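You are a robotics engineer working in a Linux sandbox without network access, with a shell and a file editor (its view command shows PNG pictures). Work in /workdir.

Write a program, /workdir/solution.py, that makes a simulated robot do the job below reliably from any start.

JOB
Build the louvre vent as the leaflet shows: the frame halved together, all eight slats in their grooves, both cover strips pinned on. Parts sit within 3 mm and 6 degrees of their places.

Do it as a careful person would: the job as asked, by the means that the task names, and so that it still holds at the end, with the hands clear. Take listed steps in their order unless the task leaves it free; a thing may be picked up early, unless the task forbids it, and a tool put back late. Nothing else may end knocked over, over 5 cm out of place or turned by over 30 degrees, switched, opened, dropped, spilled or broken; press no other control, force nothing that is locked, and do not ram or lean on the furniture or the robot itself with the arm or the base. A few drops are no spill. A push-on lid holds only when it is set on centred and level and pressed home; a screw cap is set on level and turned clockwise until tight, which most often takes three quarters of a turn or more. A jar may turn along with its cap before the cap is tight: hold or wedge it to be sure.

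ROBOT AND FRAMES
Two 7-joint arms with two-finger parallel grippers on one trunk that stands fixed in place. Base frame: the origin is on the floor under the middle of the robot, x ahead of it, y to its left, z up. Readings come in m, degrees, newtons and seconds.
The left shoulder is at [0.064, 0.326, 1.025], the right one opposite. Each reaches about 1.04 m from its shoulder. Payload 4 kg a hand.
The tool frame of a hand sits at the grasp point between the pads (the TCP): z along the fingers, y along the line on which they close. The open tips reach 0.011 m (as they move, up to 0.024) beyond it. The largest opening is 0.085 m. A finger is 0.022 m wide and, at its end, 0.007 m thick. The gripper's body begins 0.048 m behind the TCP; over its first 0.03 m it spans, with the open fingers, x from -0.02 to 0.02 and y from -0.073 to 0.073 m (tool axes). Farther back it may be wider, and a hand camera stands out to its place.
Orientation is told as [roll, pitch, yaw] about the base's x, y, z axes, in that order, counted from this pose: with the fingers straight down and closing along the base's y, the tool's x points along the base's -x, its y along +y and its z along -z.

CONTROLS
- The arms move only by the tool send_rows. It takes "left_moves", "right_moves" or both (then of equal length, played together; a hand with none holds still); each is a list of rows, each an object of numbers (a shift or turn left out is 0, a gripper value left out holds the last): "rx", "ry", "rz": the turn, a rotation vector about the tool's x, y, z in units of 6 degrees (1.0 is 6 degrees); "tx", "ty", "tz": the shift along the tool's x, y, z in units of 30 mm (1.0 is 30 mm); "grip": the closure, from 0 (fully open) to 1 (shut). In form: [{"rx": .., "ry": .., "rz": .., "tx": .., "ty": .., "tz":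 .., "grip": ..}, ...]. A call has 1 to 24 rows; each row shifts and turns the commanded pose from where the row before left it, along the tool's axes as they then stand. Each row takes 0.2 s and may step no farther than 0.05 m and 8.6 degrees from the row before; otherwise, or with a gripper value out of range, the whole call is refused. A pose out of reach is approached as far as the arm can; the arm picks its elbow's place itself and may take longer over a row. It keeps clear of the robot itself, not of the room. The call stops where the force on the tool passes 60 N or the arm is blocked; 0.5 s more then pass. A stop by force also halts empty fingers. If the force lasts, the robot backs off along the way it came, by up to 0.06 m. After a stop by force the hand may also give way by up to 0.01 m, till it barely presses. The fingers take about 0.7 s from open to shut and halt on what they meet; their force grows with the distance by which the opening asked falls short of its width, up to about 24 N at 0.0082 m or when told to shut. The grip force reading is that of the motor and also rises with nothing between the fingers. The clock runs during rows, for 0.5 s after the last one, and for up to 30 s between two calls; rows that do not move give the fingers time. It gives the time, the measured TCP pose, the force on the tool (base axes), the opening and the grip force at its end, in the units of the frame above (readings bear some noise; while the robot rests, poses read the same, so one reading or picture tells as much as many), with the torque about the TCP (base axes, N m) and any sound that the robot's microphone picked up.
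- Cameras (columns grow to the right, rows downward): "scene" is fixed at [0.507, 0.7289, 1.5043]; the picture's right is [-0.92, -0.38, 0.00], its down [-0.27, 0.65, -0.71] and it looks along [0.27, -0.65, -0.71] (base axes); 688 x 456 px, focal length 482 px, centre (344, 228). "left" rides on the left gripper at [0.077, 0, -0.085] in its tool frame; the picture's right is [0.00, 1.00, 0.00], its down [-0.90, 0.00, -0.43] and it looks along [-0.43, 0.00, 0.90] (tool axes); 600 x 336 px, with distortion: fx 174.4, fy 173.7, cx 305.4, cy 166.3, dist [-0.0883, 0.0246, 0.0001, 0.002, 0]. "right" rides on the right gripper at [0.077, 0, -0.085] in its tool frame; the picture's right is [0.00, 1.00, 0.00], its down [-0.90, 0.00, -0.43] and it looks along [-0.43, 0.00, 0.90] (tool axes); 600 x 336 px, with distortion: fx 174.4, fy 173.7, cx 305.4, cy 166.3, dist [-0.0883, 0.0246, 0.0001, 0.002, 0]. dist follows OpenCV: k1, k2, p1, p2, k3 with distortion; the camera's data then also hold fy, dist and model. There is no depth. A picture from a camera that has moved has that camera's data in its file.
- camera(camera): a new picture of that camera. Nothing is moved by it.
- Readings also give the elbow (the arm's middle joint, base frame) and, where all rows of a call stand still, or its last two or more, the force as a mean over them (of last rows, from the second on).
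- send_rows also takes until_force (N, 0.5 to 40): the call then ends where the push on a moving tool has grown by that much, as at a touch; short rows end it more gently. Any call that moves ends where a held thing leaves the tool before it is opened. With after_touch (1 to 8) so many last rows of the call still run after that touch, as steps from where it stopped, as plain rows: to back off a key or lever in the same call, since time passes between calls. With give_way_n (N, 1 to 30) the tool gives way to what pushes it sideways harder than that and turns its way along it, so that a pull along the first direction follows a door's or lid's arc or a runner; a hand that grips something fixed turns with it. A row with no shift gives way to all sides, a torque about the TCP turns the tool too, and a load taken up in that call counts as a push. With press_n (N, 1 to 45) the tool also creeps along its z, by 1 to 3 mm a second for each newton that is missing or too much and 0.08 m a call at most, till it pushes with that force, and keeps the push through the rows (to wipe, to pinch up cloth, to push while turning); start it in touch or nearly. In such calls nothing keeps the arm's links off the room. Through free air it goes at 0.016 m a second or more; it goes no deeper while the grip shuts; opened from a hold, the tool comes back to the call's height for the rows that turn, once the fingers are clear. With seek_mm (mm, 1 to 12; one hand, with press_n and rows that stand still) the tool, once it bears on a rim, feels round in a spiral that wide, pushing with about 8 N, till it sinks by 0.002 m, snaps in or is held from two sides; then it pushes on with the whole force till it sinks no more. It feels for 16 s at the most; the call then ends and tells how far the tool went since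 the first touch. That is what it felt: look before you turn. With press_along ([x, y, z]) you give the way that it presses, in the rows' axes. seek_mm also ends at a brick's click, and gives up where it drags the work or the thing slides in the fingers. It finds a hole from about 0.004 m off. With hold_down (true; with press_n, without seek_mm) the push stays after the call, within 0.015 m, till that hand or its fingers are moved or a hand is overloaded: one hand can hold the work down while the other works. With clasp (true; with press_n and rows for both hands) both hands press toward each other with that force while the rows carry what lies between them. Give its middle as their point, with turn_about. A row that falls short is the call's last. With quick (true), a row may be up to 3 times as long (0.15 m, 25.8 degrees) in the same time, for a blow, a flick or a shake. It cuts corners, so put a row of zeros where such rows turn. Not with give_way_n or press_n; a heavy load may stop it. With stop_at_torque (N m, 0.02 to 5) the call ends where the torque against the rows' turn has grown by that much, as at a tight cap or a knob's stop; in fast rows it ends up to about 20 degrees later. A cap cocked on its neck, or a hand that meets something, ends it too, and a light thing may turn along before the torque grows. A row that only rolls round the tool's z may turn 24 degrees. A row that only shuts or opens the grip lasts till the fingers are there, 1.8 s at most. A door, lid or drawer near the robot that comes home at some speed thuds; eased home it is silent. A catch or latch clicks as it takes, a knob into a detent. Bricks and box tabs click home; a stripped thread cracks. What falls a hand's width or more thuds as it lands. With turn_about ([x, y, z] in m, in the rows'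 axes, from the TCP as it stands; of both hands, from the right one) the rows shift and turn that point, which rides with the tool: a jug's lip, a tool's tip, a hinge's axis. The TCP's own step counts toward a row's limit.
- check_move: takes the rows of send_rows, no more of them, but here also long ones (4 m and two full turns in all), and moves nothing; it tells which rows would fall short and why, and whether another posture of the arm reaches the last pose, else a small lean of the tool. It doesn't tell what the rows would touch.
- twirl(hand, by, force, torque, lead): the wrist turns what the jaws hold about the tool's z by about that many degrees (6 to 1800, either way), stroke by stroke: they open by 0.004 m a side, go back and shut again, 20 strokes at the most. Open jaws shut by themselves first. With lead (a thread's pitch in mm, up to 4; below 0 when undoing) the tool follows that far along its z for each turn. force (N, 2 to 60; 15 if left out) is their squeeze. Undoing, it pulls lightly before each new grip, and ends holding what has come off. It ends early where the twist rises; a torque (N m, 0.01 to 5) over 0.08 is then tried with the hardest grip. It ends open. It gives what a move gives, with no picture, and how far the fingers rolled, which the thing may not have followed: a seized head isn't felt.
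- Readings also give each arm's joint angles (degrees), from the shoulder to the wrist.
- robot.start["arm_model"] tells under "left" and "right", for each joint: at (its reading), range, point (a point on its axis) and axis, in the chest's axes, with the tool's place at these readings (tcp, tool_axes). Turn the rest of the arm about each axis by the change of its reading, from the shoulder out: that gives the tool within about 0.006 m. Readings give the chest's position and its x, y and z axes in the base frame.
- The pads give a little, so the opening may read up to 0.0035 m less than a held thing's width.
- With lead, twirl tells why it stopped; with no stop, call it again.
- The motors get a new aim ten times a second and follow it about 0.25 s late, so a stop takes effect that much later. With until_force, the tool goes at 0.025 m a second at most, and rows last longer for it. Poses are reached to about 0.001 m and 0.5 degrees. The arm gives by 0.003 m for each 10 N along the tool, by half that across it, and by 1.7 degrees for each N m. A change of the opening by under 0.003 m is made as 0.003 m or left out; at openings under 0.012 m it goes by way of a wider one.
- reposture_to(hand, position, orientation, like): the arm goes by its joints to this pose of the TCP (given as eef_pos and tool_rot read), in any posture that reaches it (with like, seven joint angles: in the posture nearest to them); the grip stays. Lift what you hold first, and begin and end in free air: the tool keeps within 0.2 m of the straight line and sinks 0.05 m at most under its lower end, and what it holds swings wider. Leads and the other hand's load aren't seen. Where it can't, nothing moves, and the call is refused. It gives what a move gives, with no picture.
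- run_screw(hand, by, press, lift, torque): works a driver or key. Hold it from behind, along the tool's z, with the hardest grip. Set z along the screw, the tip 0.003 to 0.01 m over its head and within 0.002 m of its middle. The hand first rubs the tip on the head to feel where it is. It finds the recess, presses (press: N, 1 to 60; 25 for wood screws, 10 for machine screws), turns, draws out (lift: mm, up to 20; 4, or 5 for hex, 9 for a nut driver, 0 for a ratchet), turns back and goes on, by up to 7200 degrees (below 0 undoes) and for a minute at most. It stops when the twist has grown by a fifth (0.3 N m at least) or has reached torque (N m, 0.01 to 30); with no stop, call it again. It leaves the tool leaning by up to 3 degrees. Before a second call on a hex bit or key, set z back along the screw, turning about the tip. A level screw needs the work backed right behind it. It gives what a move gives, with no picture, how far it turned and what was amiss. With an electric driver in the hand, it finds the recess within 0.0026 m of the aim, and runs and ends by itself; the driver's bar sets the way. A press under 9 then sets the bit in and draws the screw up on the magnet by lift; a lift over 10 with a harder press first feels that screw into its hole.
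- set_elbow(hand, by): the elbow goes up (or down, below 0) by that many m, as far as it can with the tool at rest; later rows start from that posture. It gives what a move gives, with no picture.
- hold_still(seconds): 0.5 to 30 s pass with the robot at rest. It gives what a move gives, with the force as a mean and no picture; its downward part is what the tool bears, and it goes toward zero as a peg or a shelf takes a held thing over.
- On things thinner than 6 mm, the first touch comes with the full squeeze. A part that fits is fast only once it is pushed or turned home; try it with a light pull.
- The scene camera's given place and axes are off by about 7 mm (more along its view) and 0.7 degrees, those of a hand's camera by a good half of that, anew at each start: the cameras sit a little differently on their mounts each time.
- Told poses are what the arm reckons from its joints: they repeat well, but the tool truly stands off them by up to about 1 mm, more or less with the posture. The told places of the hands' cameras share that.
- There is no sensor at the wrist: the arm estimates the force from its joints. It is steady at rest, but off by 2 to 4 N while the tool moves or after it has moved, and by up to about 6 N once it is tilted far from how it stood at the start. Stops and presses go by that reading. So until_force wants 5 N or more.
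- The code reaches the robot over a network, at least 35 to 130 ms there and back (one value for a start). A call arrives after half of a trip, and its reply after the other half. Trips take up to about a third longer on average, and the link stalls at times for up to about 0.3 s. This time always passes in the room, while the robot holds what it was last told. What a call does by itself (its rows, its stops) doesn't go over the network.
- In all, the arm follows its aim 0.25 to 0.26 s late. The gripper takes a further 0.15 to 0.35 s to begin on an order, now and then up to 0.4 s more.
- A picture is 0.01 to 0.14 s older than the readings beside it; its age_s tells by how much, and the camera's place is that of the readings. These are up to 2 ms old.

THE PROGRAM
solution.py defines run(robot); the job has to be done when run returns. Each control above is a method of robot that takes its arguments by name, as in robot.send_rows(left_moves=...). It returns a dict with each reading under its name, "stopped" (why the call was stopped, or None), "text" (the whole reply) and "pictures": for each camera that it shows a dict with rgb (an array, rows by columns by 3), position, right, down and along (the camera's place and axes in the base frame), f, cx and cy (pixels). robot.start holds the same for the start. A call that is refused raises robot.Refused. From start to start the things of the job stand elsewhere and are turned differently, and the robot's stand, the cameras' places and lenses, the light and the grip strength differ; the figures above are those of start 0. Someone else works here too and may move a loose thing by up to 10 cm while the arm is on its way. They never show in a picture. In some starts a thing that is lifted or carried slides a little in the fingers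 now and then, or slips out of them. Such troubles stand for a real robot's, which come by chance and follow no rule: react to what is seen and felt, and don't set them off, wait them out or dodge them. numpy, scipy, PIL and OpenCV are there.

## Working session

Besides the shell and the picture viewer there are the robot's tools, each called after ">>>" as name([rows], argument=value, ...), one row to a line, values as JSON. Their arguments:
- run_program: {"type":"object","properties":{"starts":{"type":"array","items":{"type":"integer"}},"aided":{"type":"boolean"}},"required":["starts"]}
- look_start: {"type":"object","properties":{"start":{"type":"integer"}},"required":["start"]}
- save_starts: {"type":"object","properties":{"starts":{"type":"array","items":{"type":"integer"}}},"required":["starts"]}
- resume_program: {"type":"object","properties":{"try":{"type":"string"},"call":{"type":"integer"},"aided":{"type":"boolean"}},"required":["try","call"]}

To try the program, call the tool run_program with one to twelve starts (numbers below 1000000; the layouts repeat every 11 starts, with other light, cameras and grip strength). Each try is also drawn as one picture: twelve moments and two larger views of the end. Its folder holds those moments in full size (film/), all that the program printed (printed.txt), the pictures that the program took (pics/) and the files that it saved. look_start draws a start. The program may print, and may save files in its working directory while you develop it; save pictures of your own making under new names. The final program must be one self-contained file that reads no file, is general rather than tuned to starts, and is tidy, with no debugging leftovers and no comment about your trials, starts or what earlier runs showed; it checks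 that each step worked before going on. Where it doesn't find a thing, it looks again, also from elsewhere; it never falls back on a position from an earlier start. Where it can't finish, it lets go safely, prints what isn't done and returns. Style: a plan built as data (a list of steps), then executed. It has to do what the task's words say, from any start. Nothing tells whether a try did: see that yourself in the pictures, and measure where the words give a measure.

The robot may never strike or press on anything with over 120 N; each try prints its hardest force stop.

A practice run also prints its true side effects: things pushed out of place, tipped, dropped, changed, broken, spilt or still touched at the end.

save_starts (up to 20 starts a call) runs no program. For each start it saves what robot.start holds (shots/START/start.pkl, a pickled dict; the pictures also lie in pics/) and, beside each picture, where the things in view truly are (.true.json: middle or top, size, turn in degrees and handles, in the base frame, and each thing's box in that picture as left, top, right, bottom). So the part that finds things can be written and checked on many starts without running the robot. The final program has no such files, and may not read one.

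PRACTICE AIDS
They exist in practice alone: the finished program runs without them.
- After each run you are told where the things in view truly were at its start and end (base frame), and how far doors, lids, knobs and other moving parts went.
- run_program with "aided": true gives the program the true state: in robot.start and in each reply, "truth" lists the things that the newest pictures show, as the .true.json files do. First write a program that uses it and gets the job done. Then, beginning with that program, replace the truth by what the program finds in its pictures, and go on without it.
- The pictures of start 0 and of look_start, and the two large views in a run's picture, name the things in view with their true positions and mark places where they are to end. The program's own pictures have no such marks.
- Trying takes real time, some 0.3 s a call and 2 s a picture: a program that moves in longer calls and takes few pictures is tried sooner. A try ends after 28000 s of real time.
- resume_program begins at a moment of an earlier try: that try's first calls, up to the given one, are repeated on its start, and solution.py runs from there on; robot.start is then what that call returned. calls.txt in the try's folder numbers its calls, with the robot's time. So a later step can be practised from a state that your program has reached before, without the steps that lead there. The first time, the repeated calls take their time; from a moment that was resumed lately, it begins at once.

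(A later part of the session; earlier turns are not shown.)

>>> run_program(starts=[61,62,63,64,65,66,67,68,69,70,71])

```text
start 61: the program ran to its end; ended at 635 s after 423 calls; force stops 0; side effects: none; picture: runs/043_start61/film.png
truly, at the start (base frame, m): far vent side middle [0.86, 0.005, 0.762], turned -93.0 degrees; near vent side middle [0.701, -0.022, 0.762], turned -97.0 degrees; vent end middle [0.657, -0.23, 0.762], turned -85.0 degrees; cover strip middle [0.742, -0.352, 0.746], turned -1.0 degrees; vent end middle [0.742, -0.279, 0.762], turned -88.0 degrees; cover strip middle [0.72, -0.427, 0.746], turned -7.0 degrees; louvre slat middle [0.788, 0.415, 0.769], turned -104.0 degrees; louvre slat middle [0.781, 0.387, 0.769], turned -104.0 degrees; louvre slat middle [0.774, 0.358, 0.769], turned -104.0 degrees; louvre slat middle [0.767, 0.33, 0.769], turned -104.0 degrees; louvre slat middle [0.76, 0.302, 0.769], turned -104.0 degrees; louvre slat middle [0.753, 0.274, 0.769], turned -104.0 degrees; louvre slat middle [0.746, 0.246, 0.769], turned -104.0 degrees; louvre slat middle [0.739, 0.218, 0.769], turned -104.0 degrees; headed pin middle [0.623, 0.38, 0.769], turned -90.0 degrees; headed pin middle [0.624, 0.342, 0.769], turned -90.0 degrees
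truly, at the end (base frame, m): far vent side middle [0.742, 0.01, 0.762], turned -99.0 degrees; near vent side middle [0.584, 0.034, 0.762], turned -99.0 degrees; vent end middle [0.684, 0.16, 0.762], turned -99.0 degrees; cover strip middle [0.742, 0.01, 0.79], turned 81.0 degrees; vent end middle [0.642, -0.116, 0.762], turned -99.0 degrees; cover strip middle [0.584, 0.034, 0.79], turned 81.0 degrees; louvre slat middle [0.646, -0.078, 0.764], turned -99.0 degrees; louvre slat middle [0.651, -0.05, 0.764], turned -99.0 degrees; louvre slat middle [0.657, -0.021, 0.764], turned -99.0 degrees; louvre slat middle [0.66, 0.008, 0.764], turned -99.0 degrees; louvre slat middle [0.664, 0.036, 0.764], turned -99.0 degrees; louvre slat middle [0.669, 0.065, 0.764], turned -99.0 degrees; louvre slat middle [0.673, 0.093, 0.764], turned -99.0 degrees; louvre slat middle [0.678, 0.122, 0.764], turned -99.0 degrees; headed pin middle [0.605, 0.173, 0.789], turned -74.0 degrees; headed pin middle [0.563, -0.104, 0.789], turned -114.0 degrees
cover strip 2: the holes of the cover strip 2 are not over those of the frame
The louvre vent is built.

start 62: the program ran to its end; ended at 656 s after 449 calls; force stops 0; side effects: none; picture: runs/043_start62/film.png
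truly, at the start (base frame, m): far vent side middle [0.821, -0.03, 0.762], turned -116.0 degrees; near vent side middle [0.657, 0.029, 0.762], turned -75.0 degrees; vent end middle [0.724, -0.235, 0.762], turned -94.0 degrees; cover strip middle [0.732, -0.338, 0.746], turned -4.0 degrees; vent end middle [0.749, -0.289, 0.762], turned -90.0 degrees; cover strip middle [0.791, -0.426, 0.746], turned -1.0 degrees; louvre slat middle [0.776, 0.432, 0.769], turned -94.0 degrees; louvre slat middle [0.774, 0.403, 0.769], turned -94.0 degrees; louvre slat middle [0.772, 0.374, 0.769], turned -94.0 degrees; louvre slat middle [0.77, 0.345, 0.769], turned -94.0 degrees; louvre slat middle [0.768, 0.317, 0.769], turned -94.0 degrees; louvre slat middle [0.766, 0.288, 0.769], turned -94.0 degrees; louvre slat middle [0.764, 0.259, 0.769], turned -94.0 degrees; louvre slat middle [0.762, 0.23, 0.769], turned -94.0 degrees; headed pin middle [0.615, 0.398, 0.769], turned -90.0 degrees; headed pin middle [0.615, 0.36, 0.769], turned -90.0 degrees
truly, at the end (base frame, m): far vent side middle [0.732, 0.036, 0.762], turned -96.0 degrees; near vent side middle [0.573, 0.052, 0.762], turned -96.0 degrees; vent end middle [0.666, 0.183, 0.762], turned -95.0 degrees; cover strip middle [0.733, 0.037, 0.79], turned 84.0 degrees; vent end middle [0.639, -0.095, 0.762], turned -95.0 degrees; cover strip middle [0.573, 0.052, 0.79], turned 84.0 degrees; louvre slat middle [0.642, -0.057, 0.764], turned -95.0 degrees; louvre slat middle [0.645, -0.028, 0.764], turned -95.0 degrees; louvre slat middle [0.648, 0.0, 0.764], turned -95.0 degrees; louvre slat middle [0.651, 0.029, 0.764], turned -95.0 degrees; louvre slat middle [0.655, 0.058, 0.764], turned -95.0 degrees; louvre slat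 middle [0.658, 0.087, 0.764], turned -95.0 degrees; louvre slat middle [0.659, 0.116, 0.764], turned -95.0 degrees; louvre slat middle [0.662, 0.145, 0.764], turned -95.0 degrees; headed pin middle [0.586, 0.191, 0.789], turned -73.0 degrees; headed pin middle [0.559, -0.088, 0.789], turned -113.0 degrees
The louvre vent is built.

start 63: the program ran to its end; ended at 605 s after 406 calls; force stops 0; side effects: none; picture: runs/043_start63/film.png
truly, at the start (base frame, m): far vent side middle [0.794, -0.025, 0.762], turned -104.0 degrees; near vent side middle [0.626, -0.037, 0.762], turned -108.0 degrees; vent end middle [0.736, -0.229, 0.762], turned -88.0 degrees; cover strip middle [0.738, -0.343, 0.746], turned 1.0 degrees; vent end middle [0.717, -0.283, 0.762], turned -83.0 degrees; cover strip middle [0.8, -0.453, 0.746], turned 12.0 degrees; louvre slat middle [0.736, 0.422, 0.769], turned -92.0 degrees; louvre slat middle [0.735, 0.393, 0.769], turned -92.0 degrees; louvre slat middle [0.733, 0.364, 0.769], turned -92.0 degrees; louvre slat middle [0.732, 0.335, 0.769], turned -92.0 degrees; louvre slat middle [0.731, 0.306, 0.769], turned -92.0 degrees; louvre slat middle [0.73, 0.277, 0.769], turned -92.0 degrees; louvre slat middle [0.728, 0.248, 0.769], turned -92.0 degrees; louvre slat middle [0.727, 0.219, 0.769], turned -92.0 degrees; headed pin middle [0.577, 0.283, 0.769], turned -93.0 degrees; headed pin middle [0.575, 0.246, 0.769], turned -93.0 degrees
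truly, at the end (base frame, m): far vent side middle [0.781, -0.014, 0.762], turned -102.0 degrees; near vent side middle [0.624, 0.018, 0.762], turned -102.0 degrees; vent end middle [0.73, 0.139, 0.762], turned -102.0 degrees; cover strip middle [0.781, -0.014, 0.79], turned 78.0 degrees; vent end middle [0.674, -0.136, 0.762], turned -101.0 degrees; cover strip middle [0.624, 0.018, 0.79], turned 78.0 degrees; louvre slat middle [0.683, -0.098, 0.764], turned -101.0 degrees; louvre slat middle [0.688, -0.07, 0.764], turned -101.0 degrees; louvre slat middle [0.693, -0.041, 0.764], turned -101.0 degrees; louvre slat middle [0.699, -0.013, 0.764], turned -101.0 degrees; louvre slat middle [0.705, 0.016, 0.764], turned -101.0 degrees; louvre slat middle [0.711, 0.044, 0.764], turned -101.0 degrees; louvre slat middle [0.717, 0.072, 0.764], turned -101.0 degrees; louvre slat middle [0.722, 0.101, 0.764], turned -101.0 degrees; headed pin middle [0.652, 0.155, 0.789], turned -85.0 degrees; headed pin middle [0.596, -0.119, 0.789], turned -113.0 degrees
The louvre vent is built.

start 64: the program ran to its end; ended at 621 s after 452 calls; force stops 0; side effects: none; picture: runs/043_start64/film.png
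truly, at the start (base frame, m): far vent side middle [0.775, -0.027, 0.762], turned -97.0 degrees; near vent side middle [0.693, 0.014, 0.762], turned -91.0 degrees; vent end middle [0.757, -0.237, 0.762], turned -89.0 degrees; cover strip middle [0.778, -0.34, 0.746], turned -4.0 degrees; vent end middle [0.698, -0.281, 0.762], turned -90.0 degrees; cover strip middle [0.814, -0.418, 0.746], turned 1.0 degrees; louvre slat middle [0.782, 0.444, 0.769], turned -101.0 degrees; louvre slat middle [0.776, 0.416, 0.769], turned -101.0 degrees; louvre slat middle [0.771, 0.387, 0.769], turned -101.0 degrees; louvre slat middle [0.765, 0.359, 0.769], turned -101.0 degrees; louvre slat middle [0.76, 0.33, 0.769], turned -101.0 degrees; louvre slat middle [0.754, 0.302, 0.769], turned -101.0 degrees; louvre slat middle [0.749, 0.273, 0.769], turned -101.0 degrees; louvre slat middle [0.743, 0.245, 0.769], turned -101.0 degrees; headed pin middle [0.573, 0.252, 0.769], turned -88.0 degrees; headed pin middle [0.575, 0.214, 0.769], turned -88.0 degrees
truly, at the end (base frame, m): far vent side middle [0.79, -0.013, 0.762], turned -102.0 degrees; near vent side middle [0.633, 0.019, 0.762], turned -102.0 degrees; vent end middle [0.74, 0.14, 0.762], turned -102.0 degrees; cover strip middle [0.791, -0.013, 0.79], turned 79.0 degrees; vent end middle [0.684, -0.134, 0.762], turned -101.0 degrees; cover strip middle [0.634, 0.019, 0.79], turned 78.0 degrees; louvre slat middle [0.692, -0.097, 0.764], turned -101.0 degrees; louvre slat middle [0.696, -0.068, 0.764], turned -101.0 degrees; louvre slat middle [0.702, -0.04, 0.764], turned -101.0 degrees; louvre slat middle [0.71, -0.012, 0.764], turned -101.0 degrees; louvre slat middle [0.714, 0.017, 0.764], turned -101.0 degrees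; louvre slat middle [0.72, 0.045, 0.764], turned -101.0 degrees; louvre slat middle [0.726, 0.074, 0.764], turned -101.0 degrees; louvre slat middle [0.732, 0.102, 0.764], turned -101.0 degrees; headed pin middle [0.662, 0.156, 0.789], turned -76.0 degrees; headed pin middle [0.605, -0.118, 0.789], turned -114.0 degrees
The louvre vent is built.

start 65: the program ran to its end; ended at 745 s after 492 calls; force stops 0; side effects: none; picture: runs/043_start65/film.png
truly, at the start (base frame, m): far vent side middle [0.828, -0.022, 0.762], turned -96.0 degrees; near vent side middle [0.637, 0.0, 0.762], turned -98.0 degrees; vent end middle [0.752, -0.223, 0.762], turned -91.0 degrees; cover strip middle [0.717, -0.347, 0.746], turned 1.0 degrees; vent end middle [0.739, -0.288, 0.762], turned -96.0 degrees; cover strip middle [0.829, -0.441, 0.746], turned -13.0 degrees; louvre slat middle [0.781, 0.398, 0.769], turned -95.0 degrees; louvre slat middle [0.778, 0.369, 0.769], turned -95.0 degrees; louvre slat middle [0.776, 0.34, 0.769], turned -95.0 degrees; louvre slat middle [0.774, 0.311, 0.769], turned -95.0 degrees; louvre slat middle [0.771, 0.283, 0.769], turned -95.0 degrees; louvre slat middle [0.769, 0.254, 0.769], turned -95.0 degrees; louvre slat middle [0.767, 0.225, 0.769], turned -95.0 degrees; louvre slat middle [0.764, 0.196, 0.769], turned -95.0 degrees; headed pin middle [0.614, 0.376, 0.769], turned -92.0 degrees; headed pin middle [0.612, 0.338, 0.769], turned -92.0 degrees
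truly, at the end (base frame, m): far vent side middle [0.75, -0.016, 0.762], turned -102.0 degrees; near vent side middle [0.594, 0.017, 0.762], turned -102.0 degrees; vent end middle [0.701, 0.138, 0.762], turned -102.0 degrees; cover strip middle [0.751, -0.016, 0.79], turned 78.0 degrees; vent end middle [0.643, -0.137, 0.762], turned -102.0 degrees; cover strip middle [0.594, 0.018, 0.79], turned 78.0 degrees; louvre slat middle [0.652, -0.099, 0.764], turned -102.0 degrees; louvre slat middle [0.656, -0.071, 0.764], turned -102.0 degrees; louvre slat middle [0.663, -0.043, 0.764], turned -102.0 degrees; louvre slat middle [0.669, -0.014, 0.764], turned -102.0 degrees; louvre slat middle [0.674, 0.014, 0.764], turned -102.0 degrees; louvre slat middle [0.681, 0.043, 0.764], turned -102.0 degrees; louvre slat middle [0.687, 0.071, 0.764], turned -102.0 degrees; louvre slat middle [0.693, 0.099, 0.764], turned -102.0 degrees; headed pin middle [0.622, 0.154, 0.789], turned -77.0 degrees; headed pin middle [0.565, -0.12, 0.789], turned -113.0 degrees
slat 5: the slat 5 slipped out of the fingers
cover strip 2: the cover strip 2 slipped out of the fingers
The louvre vent is built.

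start 66: the program ran to its end; ended at 630 s after 399 calls; force stops 0; side effects: none; picture: runs/043_start66/film.png
truly, at the start (base frame, m): far vent side middle [0.849, -0.017, 0.762], turned -93.0 degrees; near vent side middle [0.565, 0.029, 0.762], turned -94.0 degrees; vent end middle [0.797, -0.232, 0.762], turned -95.0 degrees; cover strip middle [0.755, -0.345, 0.746], turned -2.0 degrees; vent end middle [0.721, -0.297, 0.762], turned -90.0 degrees; cover strip middle [0.768, -0.446, 0.746], turned 6.0 degrees; louvre slat middle [0.773, 0.446, 0.769], turned -98.0 degrees; louvre slat middle [0.769, 0.418, 0.769], turned -98.0 degrees; louvre slat middle [0.766, 0.389, 0.769], turned -98.0 degrees; louvre slat middle [0.762, 0.36, 0.769], turned -98.0 degrees; louvre slat middle [0.758, 0.331, 0.769], turned -98.0 degrees; louvre slat middle [0.754, 0.303, 0.769], turned -98.0 degrees; louvre slat middle [0.75, 0.274, 0.769], turned -98.0 degrees; louvre slat middle [0.746, 0.245, 0.769], turned -98.0 degrees; headed pin middle [0.606, 0.396, 0.769], turned -94.0 degrees; headed pin middle [0.603, 0.358, 0.769], turned -94.0 degrees
truly, at the end (base frame, m): far vent side middle [0.731, 0.032, 0.762], turned -96.0 degrees; near vent side middle [0.572, 0.048, 0.762], turned -96.0 degrees; vent end middle [0.665, 0.179, 0.762], turned -96.0 degrees; cover strip middle [0.732, 0.032, 0.79], turned 84.0 degrees; vent end middle [0.638, -0.099, 0.762], turned -96.0 degrees; cover strip middle [0.572, 0.048, 0.79], turned 84.0 degrees; louvre slat middle [0.641, -0.061, 0.764], turned -96.0 degrees; louvre slat middle [0.644, -0.032, 0.764], turned -96.0 degrees; louvre slat middle [0.647, -0.003, 0.764], turned -96.0 degrees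; louvre slat middle [0.649, 0.026, 0.764], turned -96.0 degrees; louvre slat middle [0.652, 0.055, 0.764], turned -96.0 degrees; louvre slat middle [0.655, 0.083, 0.764], turned -96.0 degrees; louvre slat middle [0.658, 0.112, 0.764], turned -96.0 degrees; louvre slat middle [0.661, 0.141, 0.764], turned -96.0 degrees; headed pin middle [0.585, 0.187, 0.789], turned -72.0 degrees; headed pin middle [0.559, -0.091, 0.789], turned -113.0 degrees
The louvre vent is built.

start 67: the program ran to its end; ended at 616 s after 413 calls; force stops 0; side effects: none; picture: runs/043_start67/film.png
truly, at the start (base frame, m): far vent side middle [0.838, -0.018, 0.762], turned -103.0 degrees; near vent side middle [0.655, 0.026, 0.762], turned -91.0 degrees; vent end middle [0.692, -0.223, 0.762], turned -90.0 degrees; cover strip middle [0.755, -0.344, 0.746], turned -3.0 degrees; vent end middle [0.733, -0.277, 0.762], turned -92.0 degrees; cover strip middle [0.726, -0.429, 0.746], turned 8.0 degrees; louvre slat middle [0.736, 0.452, 0.769], turned -91.0 degrees; louvre slat middle [0.736, 0.423, 0.769], turned -91.0 degrees; louvre slat middle [0.735, 0.394, 0.769], turned -91.0 degrees; louvre slat middle [0.735, 0.365, 0.769], turned -91.0 degrees; louvre slat middle [0.734, 0.336, 0.769], turned -91.0 degrees; louvre slat middle [0.734, 0.307, 0.769], turned -91.0 degrees; louvre slat middle [0.733, 0.278, 0.769], turned -91.0 degrees; louvre slat middle [0.733, 0.249, 0.769], turned -91.0 degrees; headed pin middle [0.581, 0.366, 0.769], turned -78.0 degrees; headed pin middle [0.589, 0.329, 0.769], turned -78.0 degrees
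truly, at the end (base frame, m): far vent side middle [0.742, 0.011, 0.762], turned -98.0 degrees; near vent side middle [0.583, 0.034, 0.762], turned -98.0 degrees; vent end middle [0.683, 0.161, 0.762], turned -98.0 degrees; cover strip middle [0.742, 0.011, 0.79], turned 82.0 degrees; vent end middle [0.643, -0.116, 0.762], turned -98.0 degrees; cover strip middle [0.584, 0.034, 0.79], turned 82.0 degrees; louvre slat middle [0.647, -0.078, 0.764], turned -98.0 degrees; louvre slat middle [0.651, -0.05, 0.764], turned -98.0 degrees; louvre slat middle [0.655, -0.021, 0.764], turned -98.0 degrees; louvre slat middle [0.66, 0.008, 0.764], turned -98.0 degrees; louvre slat middle [0.664, 0.037, 0.764], turned -98.0 degrees; louvre slat middle [0.668, 0.065, 0.764], turned -98.0 degrees; louvre slat middle [0.672, 0.094, 0.764], turned -98.0 degrees; louvre slat middle [0.677, 0.123, 0.764], turned -98.0 degrees; headed pin middle [0.604, 0.173, 0.789], turned -74.0 degrees; headed pin middle [0.563, -0.105, 0.789], turned -114.0 degrees
cover strip 1: the holes of the cover strip 1 are not over those of the frame
The louvre vent is built.

start 68: the program ran to its end; ended at 741 s after 519 calls; force stops 0; side effects: none; picture: runs/043_start68/film.png
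truly, at the start (base frame, m): far vent side middle [0.824, -0.016, 0.762], turned -79.0 degrees; near vent side middle [0.568, 0.028, 0.762], turned -92.0 degrees; vent end middle [0.801, -0.229, 0.762], turned -92.0 degrees; cover strip middle [0.77, -0.337, 0.746], turned -3.0 degrees; vent end middle [0.687, -0.284, 0.762], turned -93.0 degrees; cover strip middle [0.694, -0.419, 0.746], turned -1.0 degrees; louvre slat middle [0.726, 0.438, 0.769], turned -81.0 degrees; louvre slat middle [0.73, 0.409, 0.769], turned -81.0 degrees; louvre slat middle [0.735, 0.38, 0.769], turned -81.0 degrees; louvre slat middle [0.739, 0.352, 0.769], turned -81.0 degrees; louvre slat middle [0.743, 0.323, 0.769], turned -81.0 degrees; louvre slat middle [0.748, 0.294, 0.769], turned -81.0 degrees; louvre slat middle [0.752, 0.266, 0.769], turned -81.0 degrees; louvre slat middle [0.757, 0.237, 0.769], turned -81.0 degrees; headed pin middle [0.613, 0.348, 0.769], turned -89.0 degrees; headed pin middle [0.613, 0.31, 0.769], turned -89.0 degrees
truly, at the end (base frame, m): far vent side middle [0.752, -0.013, 0.762], turned -102.0 degrees; near vent side middle [0.595, 0.019, 0.762], turned -102.0 degrees; vent end middle [0.702, 0.14, 0.762], turned -101.0 degrees; cover strip middle [0.752, -0.013, 0.79], turned 79.0 degrees; vent end middle [0.645, -0.134, 0.762], turned -101.0 degrees; cover strip middle [0.595, 0.019, 0.79], turned 78.0 degrees; louvre slat middle [0.653, -0.097, 0.764], turned -102.0 degrees; louvre slat middle [0.658, -0.068, 0.764], turned -102.0 degrees; louvre slat middle [0.666, -0.04, 0.764], turned -102.0 degrees; louvre slat middle [0.669, -0.011, 0.764], turned -102.0 degrees; louvre slat middle [0.677, 0.017, 0.764], turned -102.0 degrees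; louvre slat middle [0.682, 0.045, 0.764], turned -102.0 degrees; louvre slat middle [0.687, 0.074, 0.764], turned -102.0 degrees; louvre slat middle [0.694, 0.102, 0.764], turned -102.0 degrees; headed pin middle [0.623, 0.156, 0.789], turned -76.0 degrees; headed pin middle [0.567, -0.118, 0.789], turned -114.0 degrees
slat 5: the slat 5 does not go into its grooves
slat 5: the slat 5 does not go into its grooves
slat 5: the slat 5 does not go into its grooves
cover strip 2: the holes of the cover strip 2 are not over those of the frame
The louvre vent is built.

start 69: the program ran to its end; ended at 589 s after 381 calls; force stops 0; side effects: none; picture: runs/043_start69/film.png
truly, at the start (base frame, m): far vent side middle [0.775, 0.002, 0.762], turned -91.0 degrees; near vent side middle [0.631, -0.016, 0.762], turned -90.0 degrees; vent end middle [0.732, -0.232, 0.762], turned -86.0 degrees; cover strip middle [0.811, -0.351, 0.746], turned 1.0 degrees; vent end middle [0.739, -0.277, 0.762], turned -89.0 degrees; cover strip middle [0.767, -0.42, 0.746], turned 4.0 degrees; louvre slat middle [0.778, 0.46, 0.769], turned -94.0 degrees; louvre slat middle [0.776, 0.431, 0.769], turned -94.0 degrees; louvre slat middle [0.774, 0.402, 0.769], turned -94.0 degrees; louvre slat middle [0.772, 0.373, 0.769], turned -94.0 degrees; louvre slat middle [0.77, 0.344, 0.769], turned -94.0 degrees; louvre slat middle [0.768, 0.315, 0.769], turned -94.0 degrees; louvre slat middle [0.766, 0.286, 0.769], turned -94.0 degrees; louvre slat middle [0.764, 0.258, 0.769], turned -94.0 degrees; headed pin middle [0.613, 0.385, 0.769], turned -76.0 degrees; headed pin middle [0.623, 0.349, 0.769], turned -76.0 degrees
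truly, at the end (base frame, m): far vent side middle [0.732, 0.033, 0.762], turned -96.0 degrees; near vent side middle [0.573, 0.05, 0.762], turned -96.0 degrees; vent end middle [0.667, 0.18, 0.762], turned -96.0 degrees; cover strip middle [0.732, 0.032, 0.79], turned 84.0 degrees; vent end middle [0.638, -0.098, 0.762], turned -96.0 degrees; cover strip middle [0.573, 0.05, 0.79], turned 84.0 degrees; louvre slat middle [0.641, -0.06, 0.764], turned -96.0 degrees; louvre slat middle [0.644, -0.031, 0.764], turned -96.0 degrees; louvre slat middle [0.647, -0.002, 0.764], turned -96.0 degrees; louvre slat middle [0.65, 0.027, 0.764], turned -96.0 degrees; louvre slat middle [0.654, 0.055, 0.764], turned -96.0 degrees; louvre slat middle [0.656, 0.084, 0.764], turned -96.0 degrees; louvre slat middle [0.66, 0.113, 0.764], turned -96.0 degrees; louvre slat middle [0.662, 0.142, 0.764], turned -96.0 degrees; headed pin middle [0.588, 0.189, 0.789], turned -73.0 degrees; headed pin middle [0.558, -0.089, 0.789], turned -112.0 degrees
The louvre vent is built.

start 70: the program ran to its end; ended at 620 s after 427 calls; force stops 0; side effects: none; picture: runs/043_start70/film.png
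truly, at the start (base frame, m): far vent side middle [0.788, -0.019, 0.762], turned -77.0 degrees; near vent side middle [0.695, 0.014, 0.762], turned -85.0 degrees; vent end middle [0.679, -0.232, 0.762], turned -93.0 degrees; cover strip middle [0.85, -0.345, 0.746], turned 3.0 degrees; vent end middle [0.681, -0.276, 0.762], turned -90.0 degrees; cover strip middle [0.719, -0.443, 0.746], turned -16.0 degrees; louvre slat middle [0.769, 0.437, 0.769], turned -93.0 degrees; louvre slat middle [0.767, 0.408, 0.769], turned -93.0 degrees; louvre slat middle [0.766, 0.379, 0.769], turned -93.0 degrees; louvre slat middle [0.764, 0.35, 0.769], turned -93.0 degrees; louvre slat middle [0.762, 0.321, 0.769], turned -93.0 degrees; louvre slat middle [0.761, 0.292, 0.769], turned -93.0 degrees; louvre slat middle [0.759, 0.263, 0.769], turned -93.0 degrees; louvre slat middle [0.757, 0.234, 0.769], turned -93.0 degrees; headed pin middle [0.575, 0.372, 0.769], turned -92.0 degrees; headed pin middle [0.574, 0.334, 0.769], turned -92.0 degrees
truly, at the end (base frame, m): far vent side middle [0.734, 0.037, 0.762], turned -95.0 degrees; near vent side middle [0.574, 0.049, 0.762], turned -95.0 degrees; vent end middle [0.665, 0.183, 0.762], turned -94.0 degrees; cover strip middle [0.734, 0.038, 0.79], turned 86.0 degrees; vent end middle [0.643, -0.096, 0.762], turned -95.0 degrees; cover strip middle [0.575, 0.05, 0.79], turned 85.0 degrees; louvre slat middle [0.645, -0.058, 0.764], turned -95.0 degrees; louvre slat middle [0.647, -0.029, 0.764], turned -95.0 degrees; louvre slat middle [0.649, -0.001, 0.764], turned -95.0 degrees; louvre slat middle [0.653, 0.028, 0.764], turned -95.0 degrees; louvre slat middle [0.655, 0.057, 0.764], turned -95.0 degrees; louvre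 slat middle [0.657, 0.086, 0.764], turned -95.0 degrees; louvre slat middle [0.659, 0.115, 0.764], turned -95.0 degrees; louvre slat middle [0.662, 0.144, 0.764], turned -95.0 degrees; headed pin middle [0.586, 0.189, 0.789], turned -72.0 degrees; headed pin middle [0.563, -0.09, 0.789], turned -112.0 degrees
The louvre vent is built.

start 71: the program ran to its end; ended at 1072 s after 830 calls; force stops 0; side effects: none; picture: runs/043_start71/film.png
truly, at the start (base frame, m): far vent side middle [0.791, -0.026, 0.762], turned -110.0 degrees; near vent side middle [0.603, -0.015, 0.762], turned -105.0 degrees; vent end middle [0.692, -0.224, 0.762], turned -91.0 degrees; cover strip middle [0.723, -0.334, 0.746], turned 0.0 degrees; vent end middle [0.663, -0.278, 0.762], turned -97.0 degrees; cover strip middle [0.784, -0.43, 0.746], turned -10.0 degrees; louvre slat middle [0.767, 0.404, 0.769], turned -102.0 degrees; louvre slat middle [0.761, 0.376, 0.769], turned -102.0 degrees; louvre slat middle [0.755, 0.347, 0.769], turned -102.0 degrees; louvre slat middle [0.749, 0.319, 0.769], turned -102.0 degrees; louvre slat middle [0.743, 0.29, 0.769], turned -102.0 degrees; louvre slat middle [0.736, 0.262, 0.769], turned -102.0 degrees; louvre slat middle [0.73, 0.234, 0.769], turned -102.0 degrees; louvre slat middle [0.724, 0.205, 0.769], turned -102.0 degrees; headed pin middle [0.569, 0.306, 0.769], turned -82.0 degrees; headed pin middle [0.575, 0.268, 0.769], turned -82.0 degrees
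truly, at the end (base frame, m): far vent side middle [0.792, -0.016, 0.762], turned -102.0 degrees; near vent side middle [0.635, 0.017, 0.762], turned -102.0 degrees; vent end middle [0.742, 0.138, 0.762], turned -102.0 degrees; cover strip middle [0.792, -0.017, 0.79], turned 78.0 degrees; vent end middle [0.684, -0.136, 0.762], turned -102.0 degrees; cover strip middle [0.635, 0.018, 0.79], turned 78.0 degrees; louvre slat middle [0.691, -0.099, 0.764], turned -102.0 degrees; louvre slat middle [0.697, -0.07, 0.764], turned -102.0 degrees; louvre slat middle [0.704, -0.042, 0.764], turned -102.0 degrees; louvre slat middle [0.71, -0.014, 0.764], turned -102.0 degrees; louvre slat middle [0.715, 0.015, 0.764], turned -102.0 degrees; louvre slat middle [0.722, 0.043, 0.764], turned -102.0 degrees; louvre slat middle [0.728, 0.071, 0.764], turned -102.0 degrees; louvre slat middle [0.734, 0.1, 0.764], turned -102.0 degrees; headed pin middle [0.664, 0.155, 0.789], turned -76.0 degrees; headed pin middle [0.606, -0.119, 0.789], turned -113.0 degrees
cover strip 2: the holes of the cover strip 2 are not over those of the frame
cover strip 2: the holes of the cover strip 2 are not over those of the frame
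cover strip 2: the cover strip 2 is not where it was
cover strip 2: the holes of the cover strip 2 are not over those of the frame
cover strip 2: the holes of the cover strip 2 are not over those of the frame
cover strip 2: the holes of the cover strip 2 are not over those of the frame
pin 1: the pin 1 is not home
pin 1: the pin 1 is not home
pin 1: the pin 1 is not home
The louvre vent is built.
```

```bash
cd /workdir && cat dev/ends.py; ls runs/043_start71 runs/043_start71/film | head -60; ls runs/043_start71/pics | tail -8; python dev/ends.py 043
```

```text
"""ends.py RUNPREFIX : first frame / last frame difference and last frame for each try -> v/a.png"""
import sys,glob,cv2,numpy as np
ims=[]
for d in sorted(sum((glob.glob(f'/workdir/runs/{p}_*') for p in sys.argv[1:]),[])):
    f=sorted(glob.glob(d+'/film/*.png'));a,b=cv2.imread(f[0]),cv2.imread(f[-1])
    g=lambda i:cv2.GaussianBlur(cv2.cvtColor(i,cv2.COLOR_BGR2GRAY),(0,0),1.2)
    diff=cv2.absdiff(g(a),g(b))>35
    o=(255*(b/255.)**.7).astype(np.uint8);c,_=cv2.findContours(diff.astype(np.uint8),cv2.RETR_EXTERNAL,cv2.CHAIN_APPROX_NONE)
    cv2.drawContours(o,[k for k in c if cv2.contourArea(k)>60],-1,(0,255,0),1)
    o=o[20:420,100:560];o=cv2.resize(o,None,fx=.9,fy=.9,interpolation=cv2.INTER_AREA)
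    cv2.putText(o,d.split('/')[-1],(4,16),0,.55,(0,255,255),2);ims.append(o)
k=4 if len(ims)!=6 and len(ims)!=9 else 3
ims+=[ims[0]*0]*(-len(ims)%k)
cv2.imwrite('/workdir/v/a.png',np.vstack([np.hstack(ims[i:i+k]) for i in range(0,len(ims),k)]))
runs/043_start71:
calls.txt
film
film.png
pics
printed.txt
solution.py

runs/043_start71/film:
00_0s.png
01_46s.png
02_89s.png
03_135s.png
04_192s.png
05_268s.png
06_338s.png
07_467s.png
08_642s.png
09_794s.png
10_930s.png
11_1072s.png
850_left.json
850_left.png
856_left.json
856_left.png
881_right.json
881_right.png
883_right.json
883_right.png
```

View /workdir/runs/043_start71/film.png

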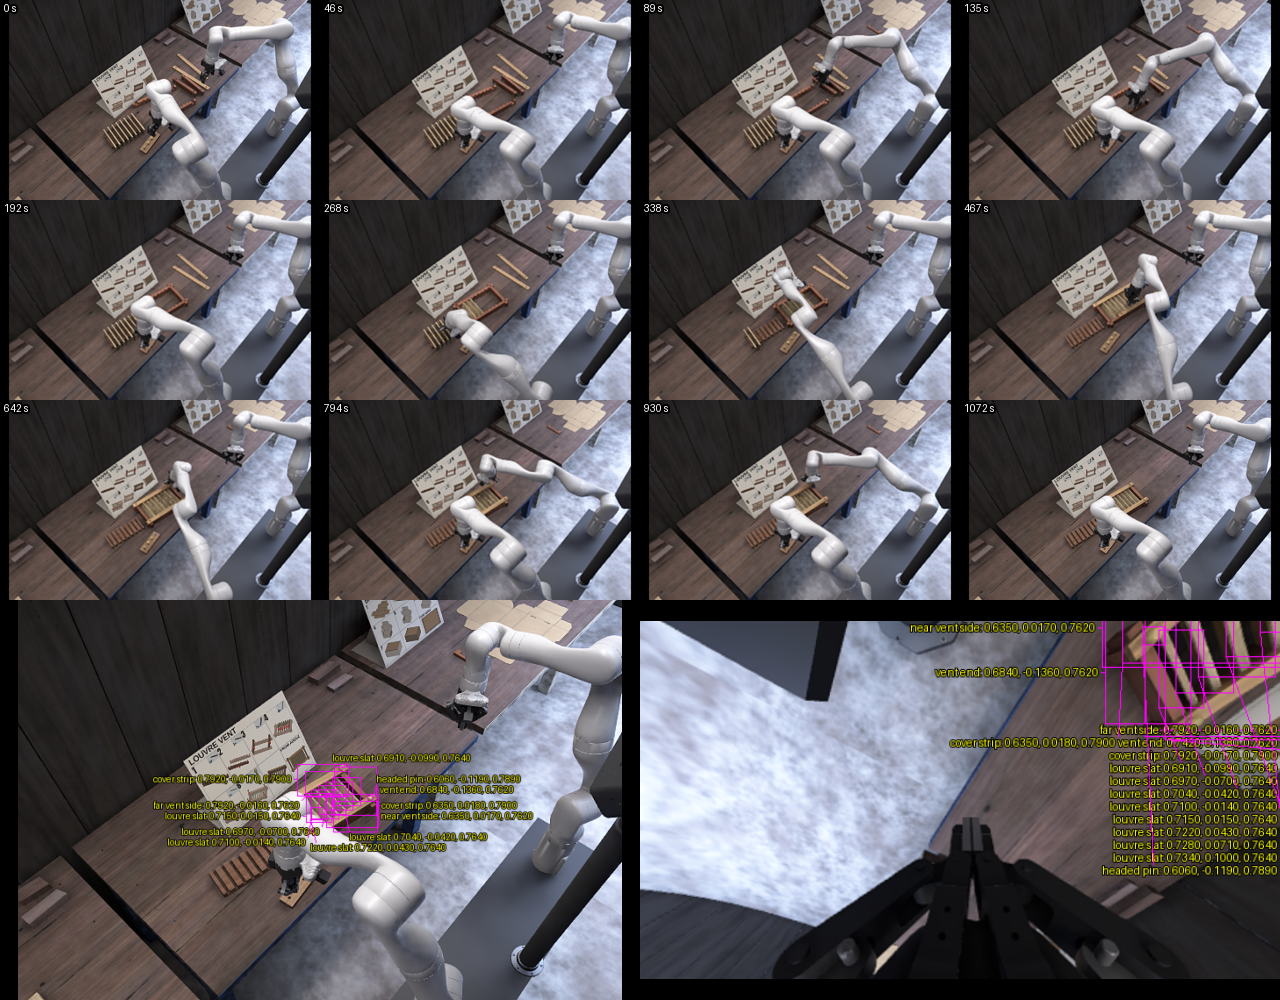

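```bash
cd /workdir && python - <<'E'
import glob,cv2,numpy as np
def last(d,k):
    return sorted(glob.glob(d+'/pics/*_right.png'),key=lambda p:int(p.split('/')[-1].split('_')[0]))[k]
ds=sorted(glob.glob('runs/043_*'))
for name,grp in (('b',ds[:6]),('c',ds[6:])):
    rows=[]
    for d in grp:
        ims=[]
        for k in (-2,-1):
            im=cv2.imread(last(d,k)); im=(255*(im/255.)**.75).astype(np.uint8)
            cv2.putText(im,d.split('/')[-1]+' '+last(d,k).split('/')[-1],(4,16),0,.5,(0,255,255),2)
            ims.append(im[:260])
        rows.append(np.hstack(ims))
    cv2.imwrite(f'v/{name}.png',np.vstack(rows))
E
cat runs/043_start71/calls.txt | sed -n 1,3p; wc -l runs/043_start71/calls.txt
```

```text
1 2.4 s reposture_to
2 3.7 s reposture_to
3 7.3 s send_rows
830 runs/043_start71/calls.txt
```

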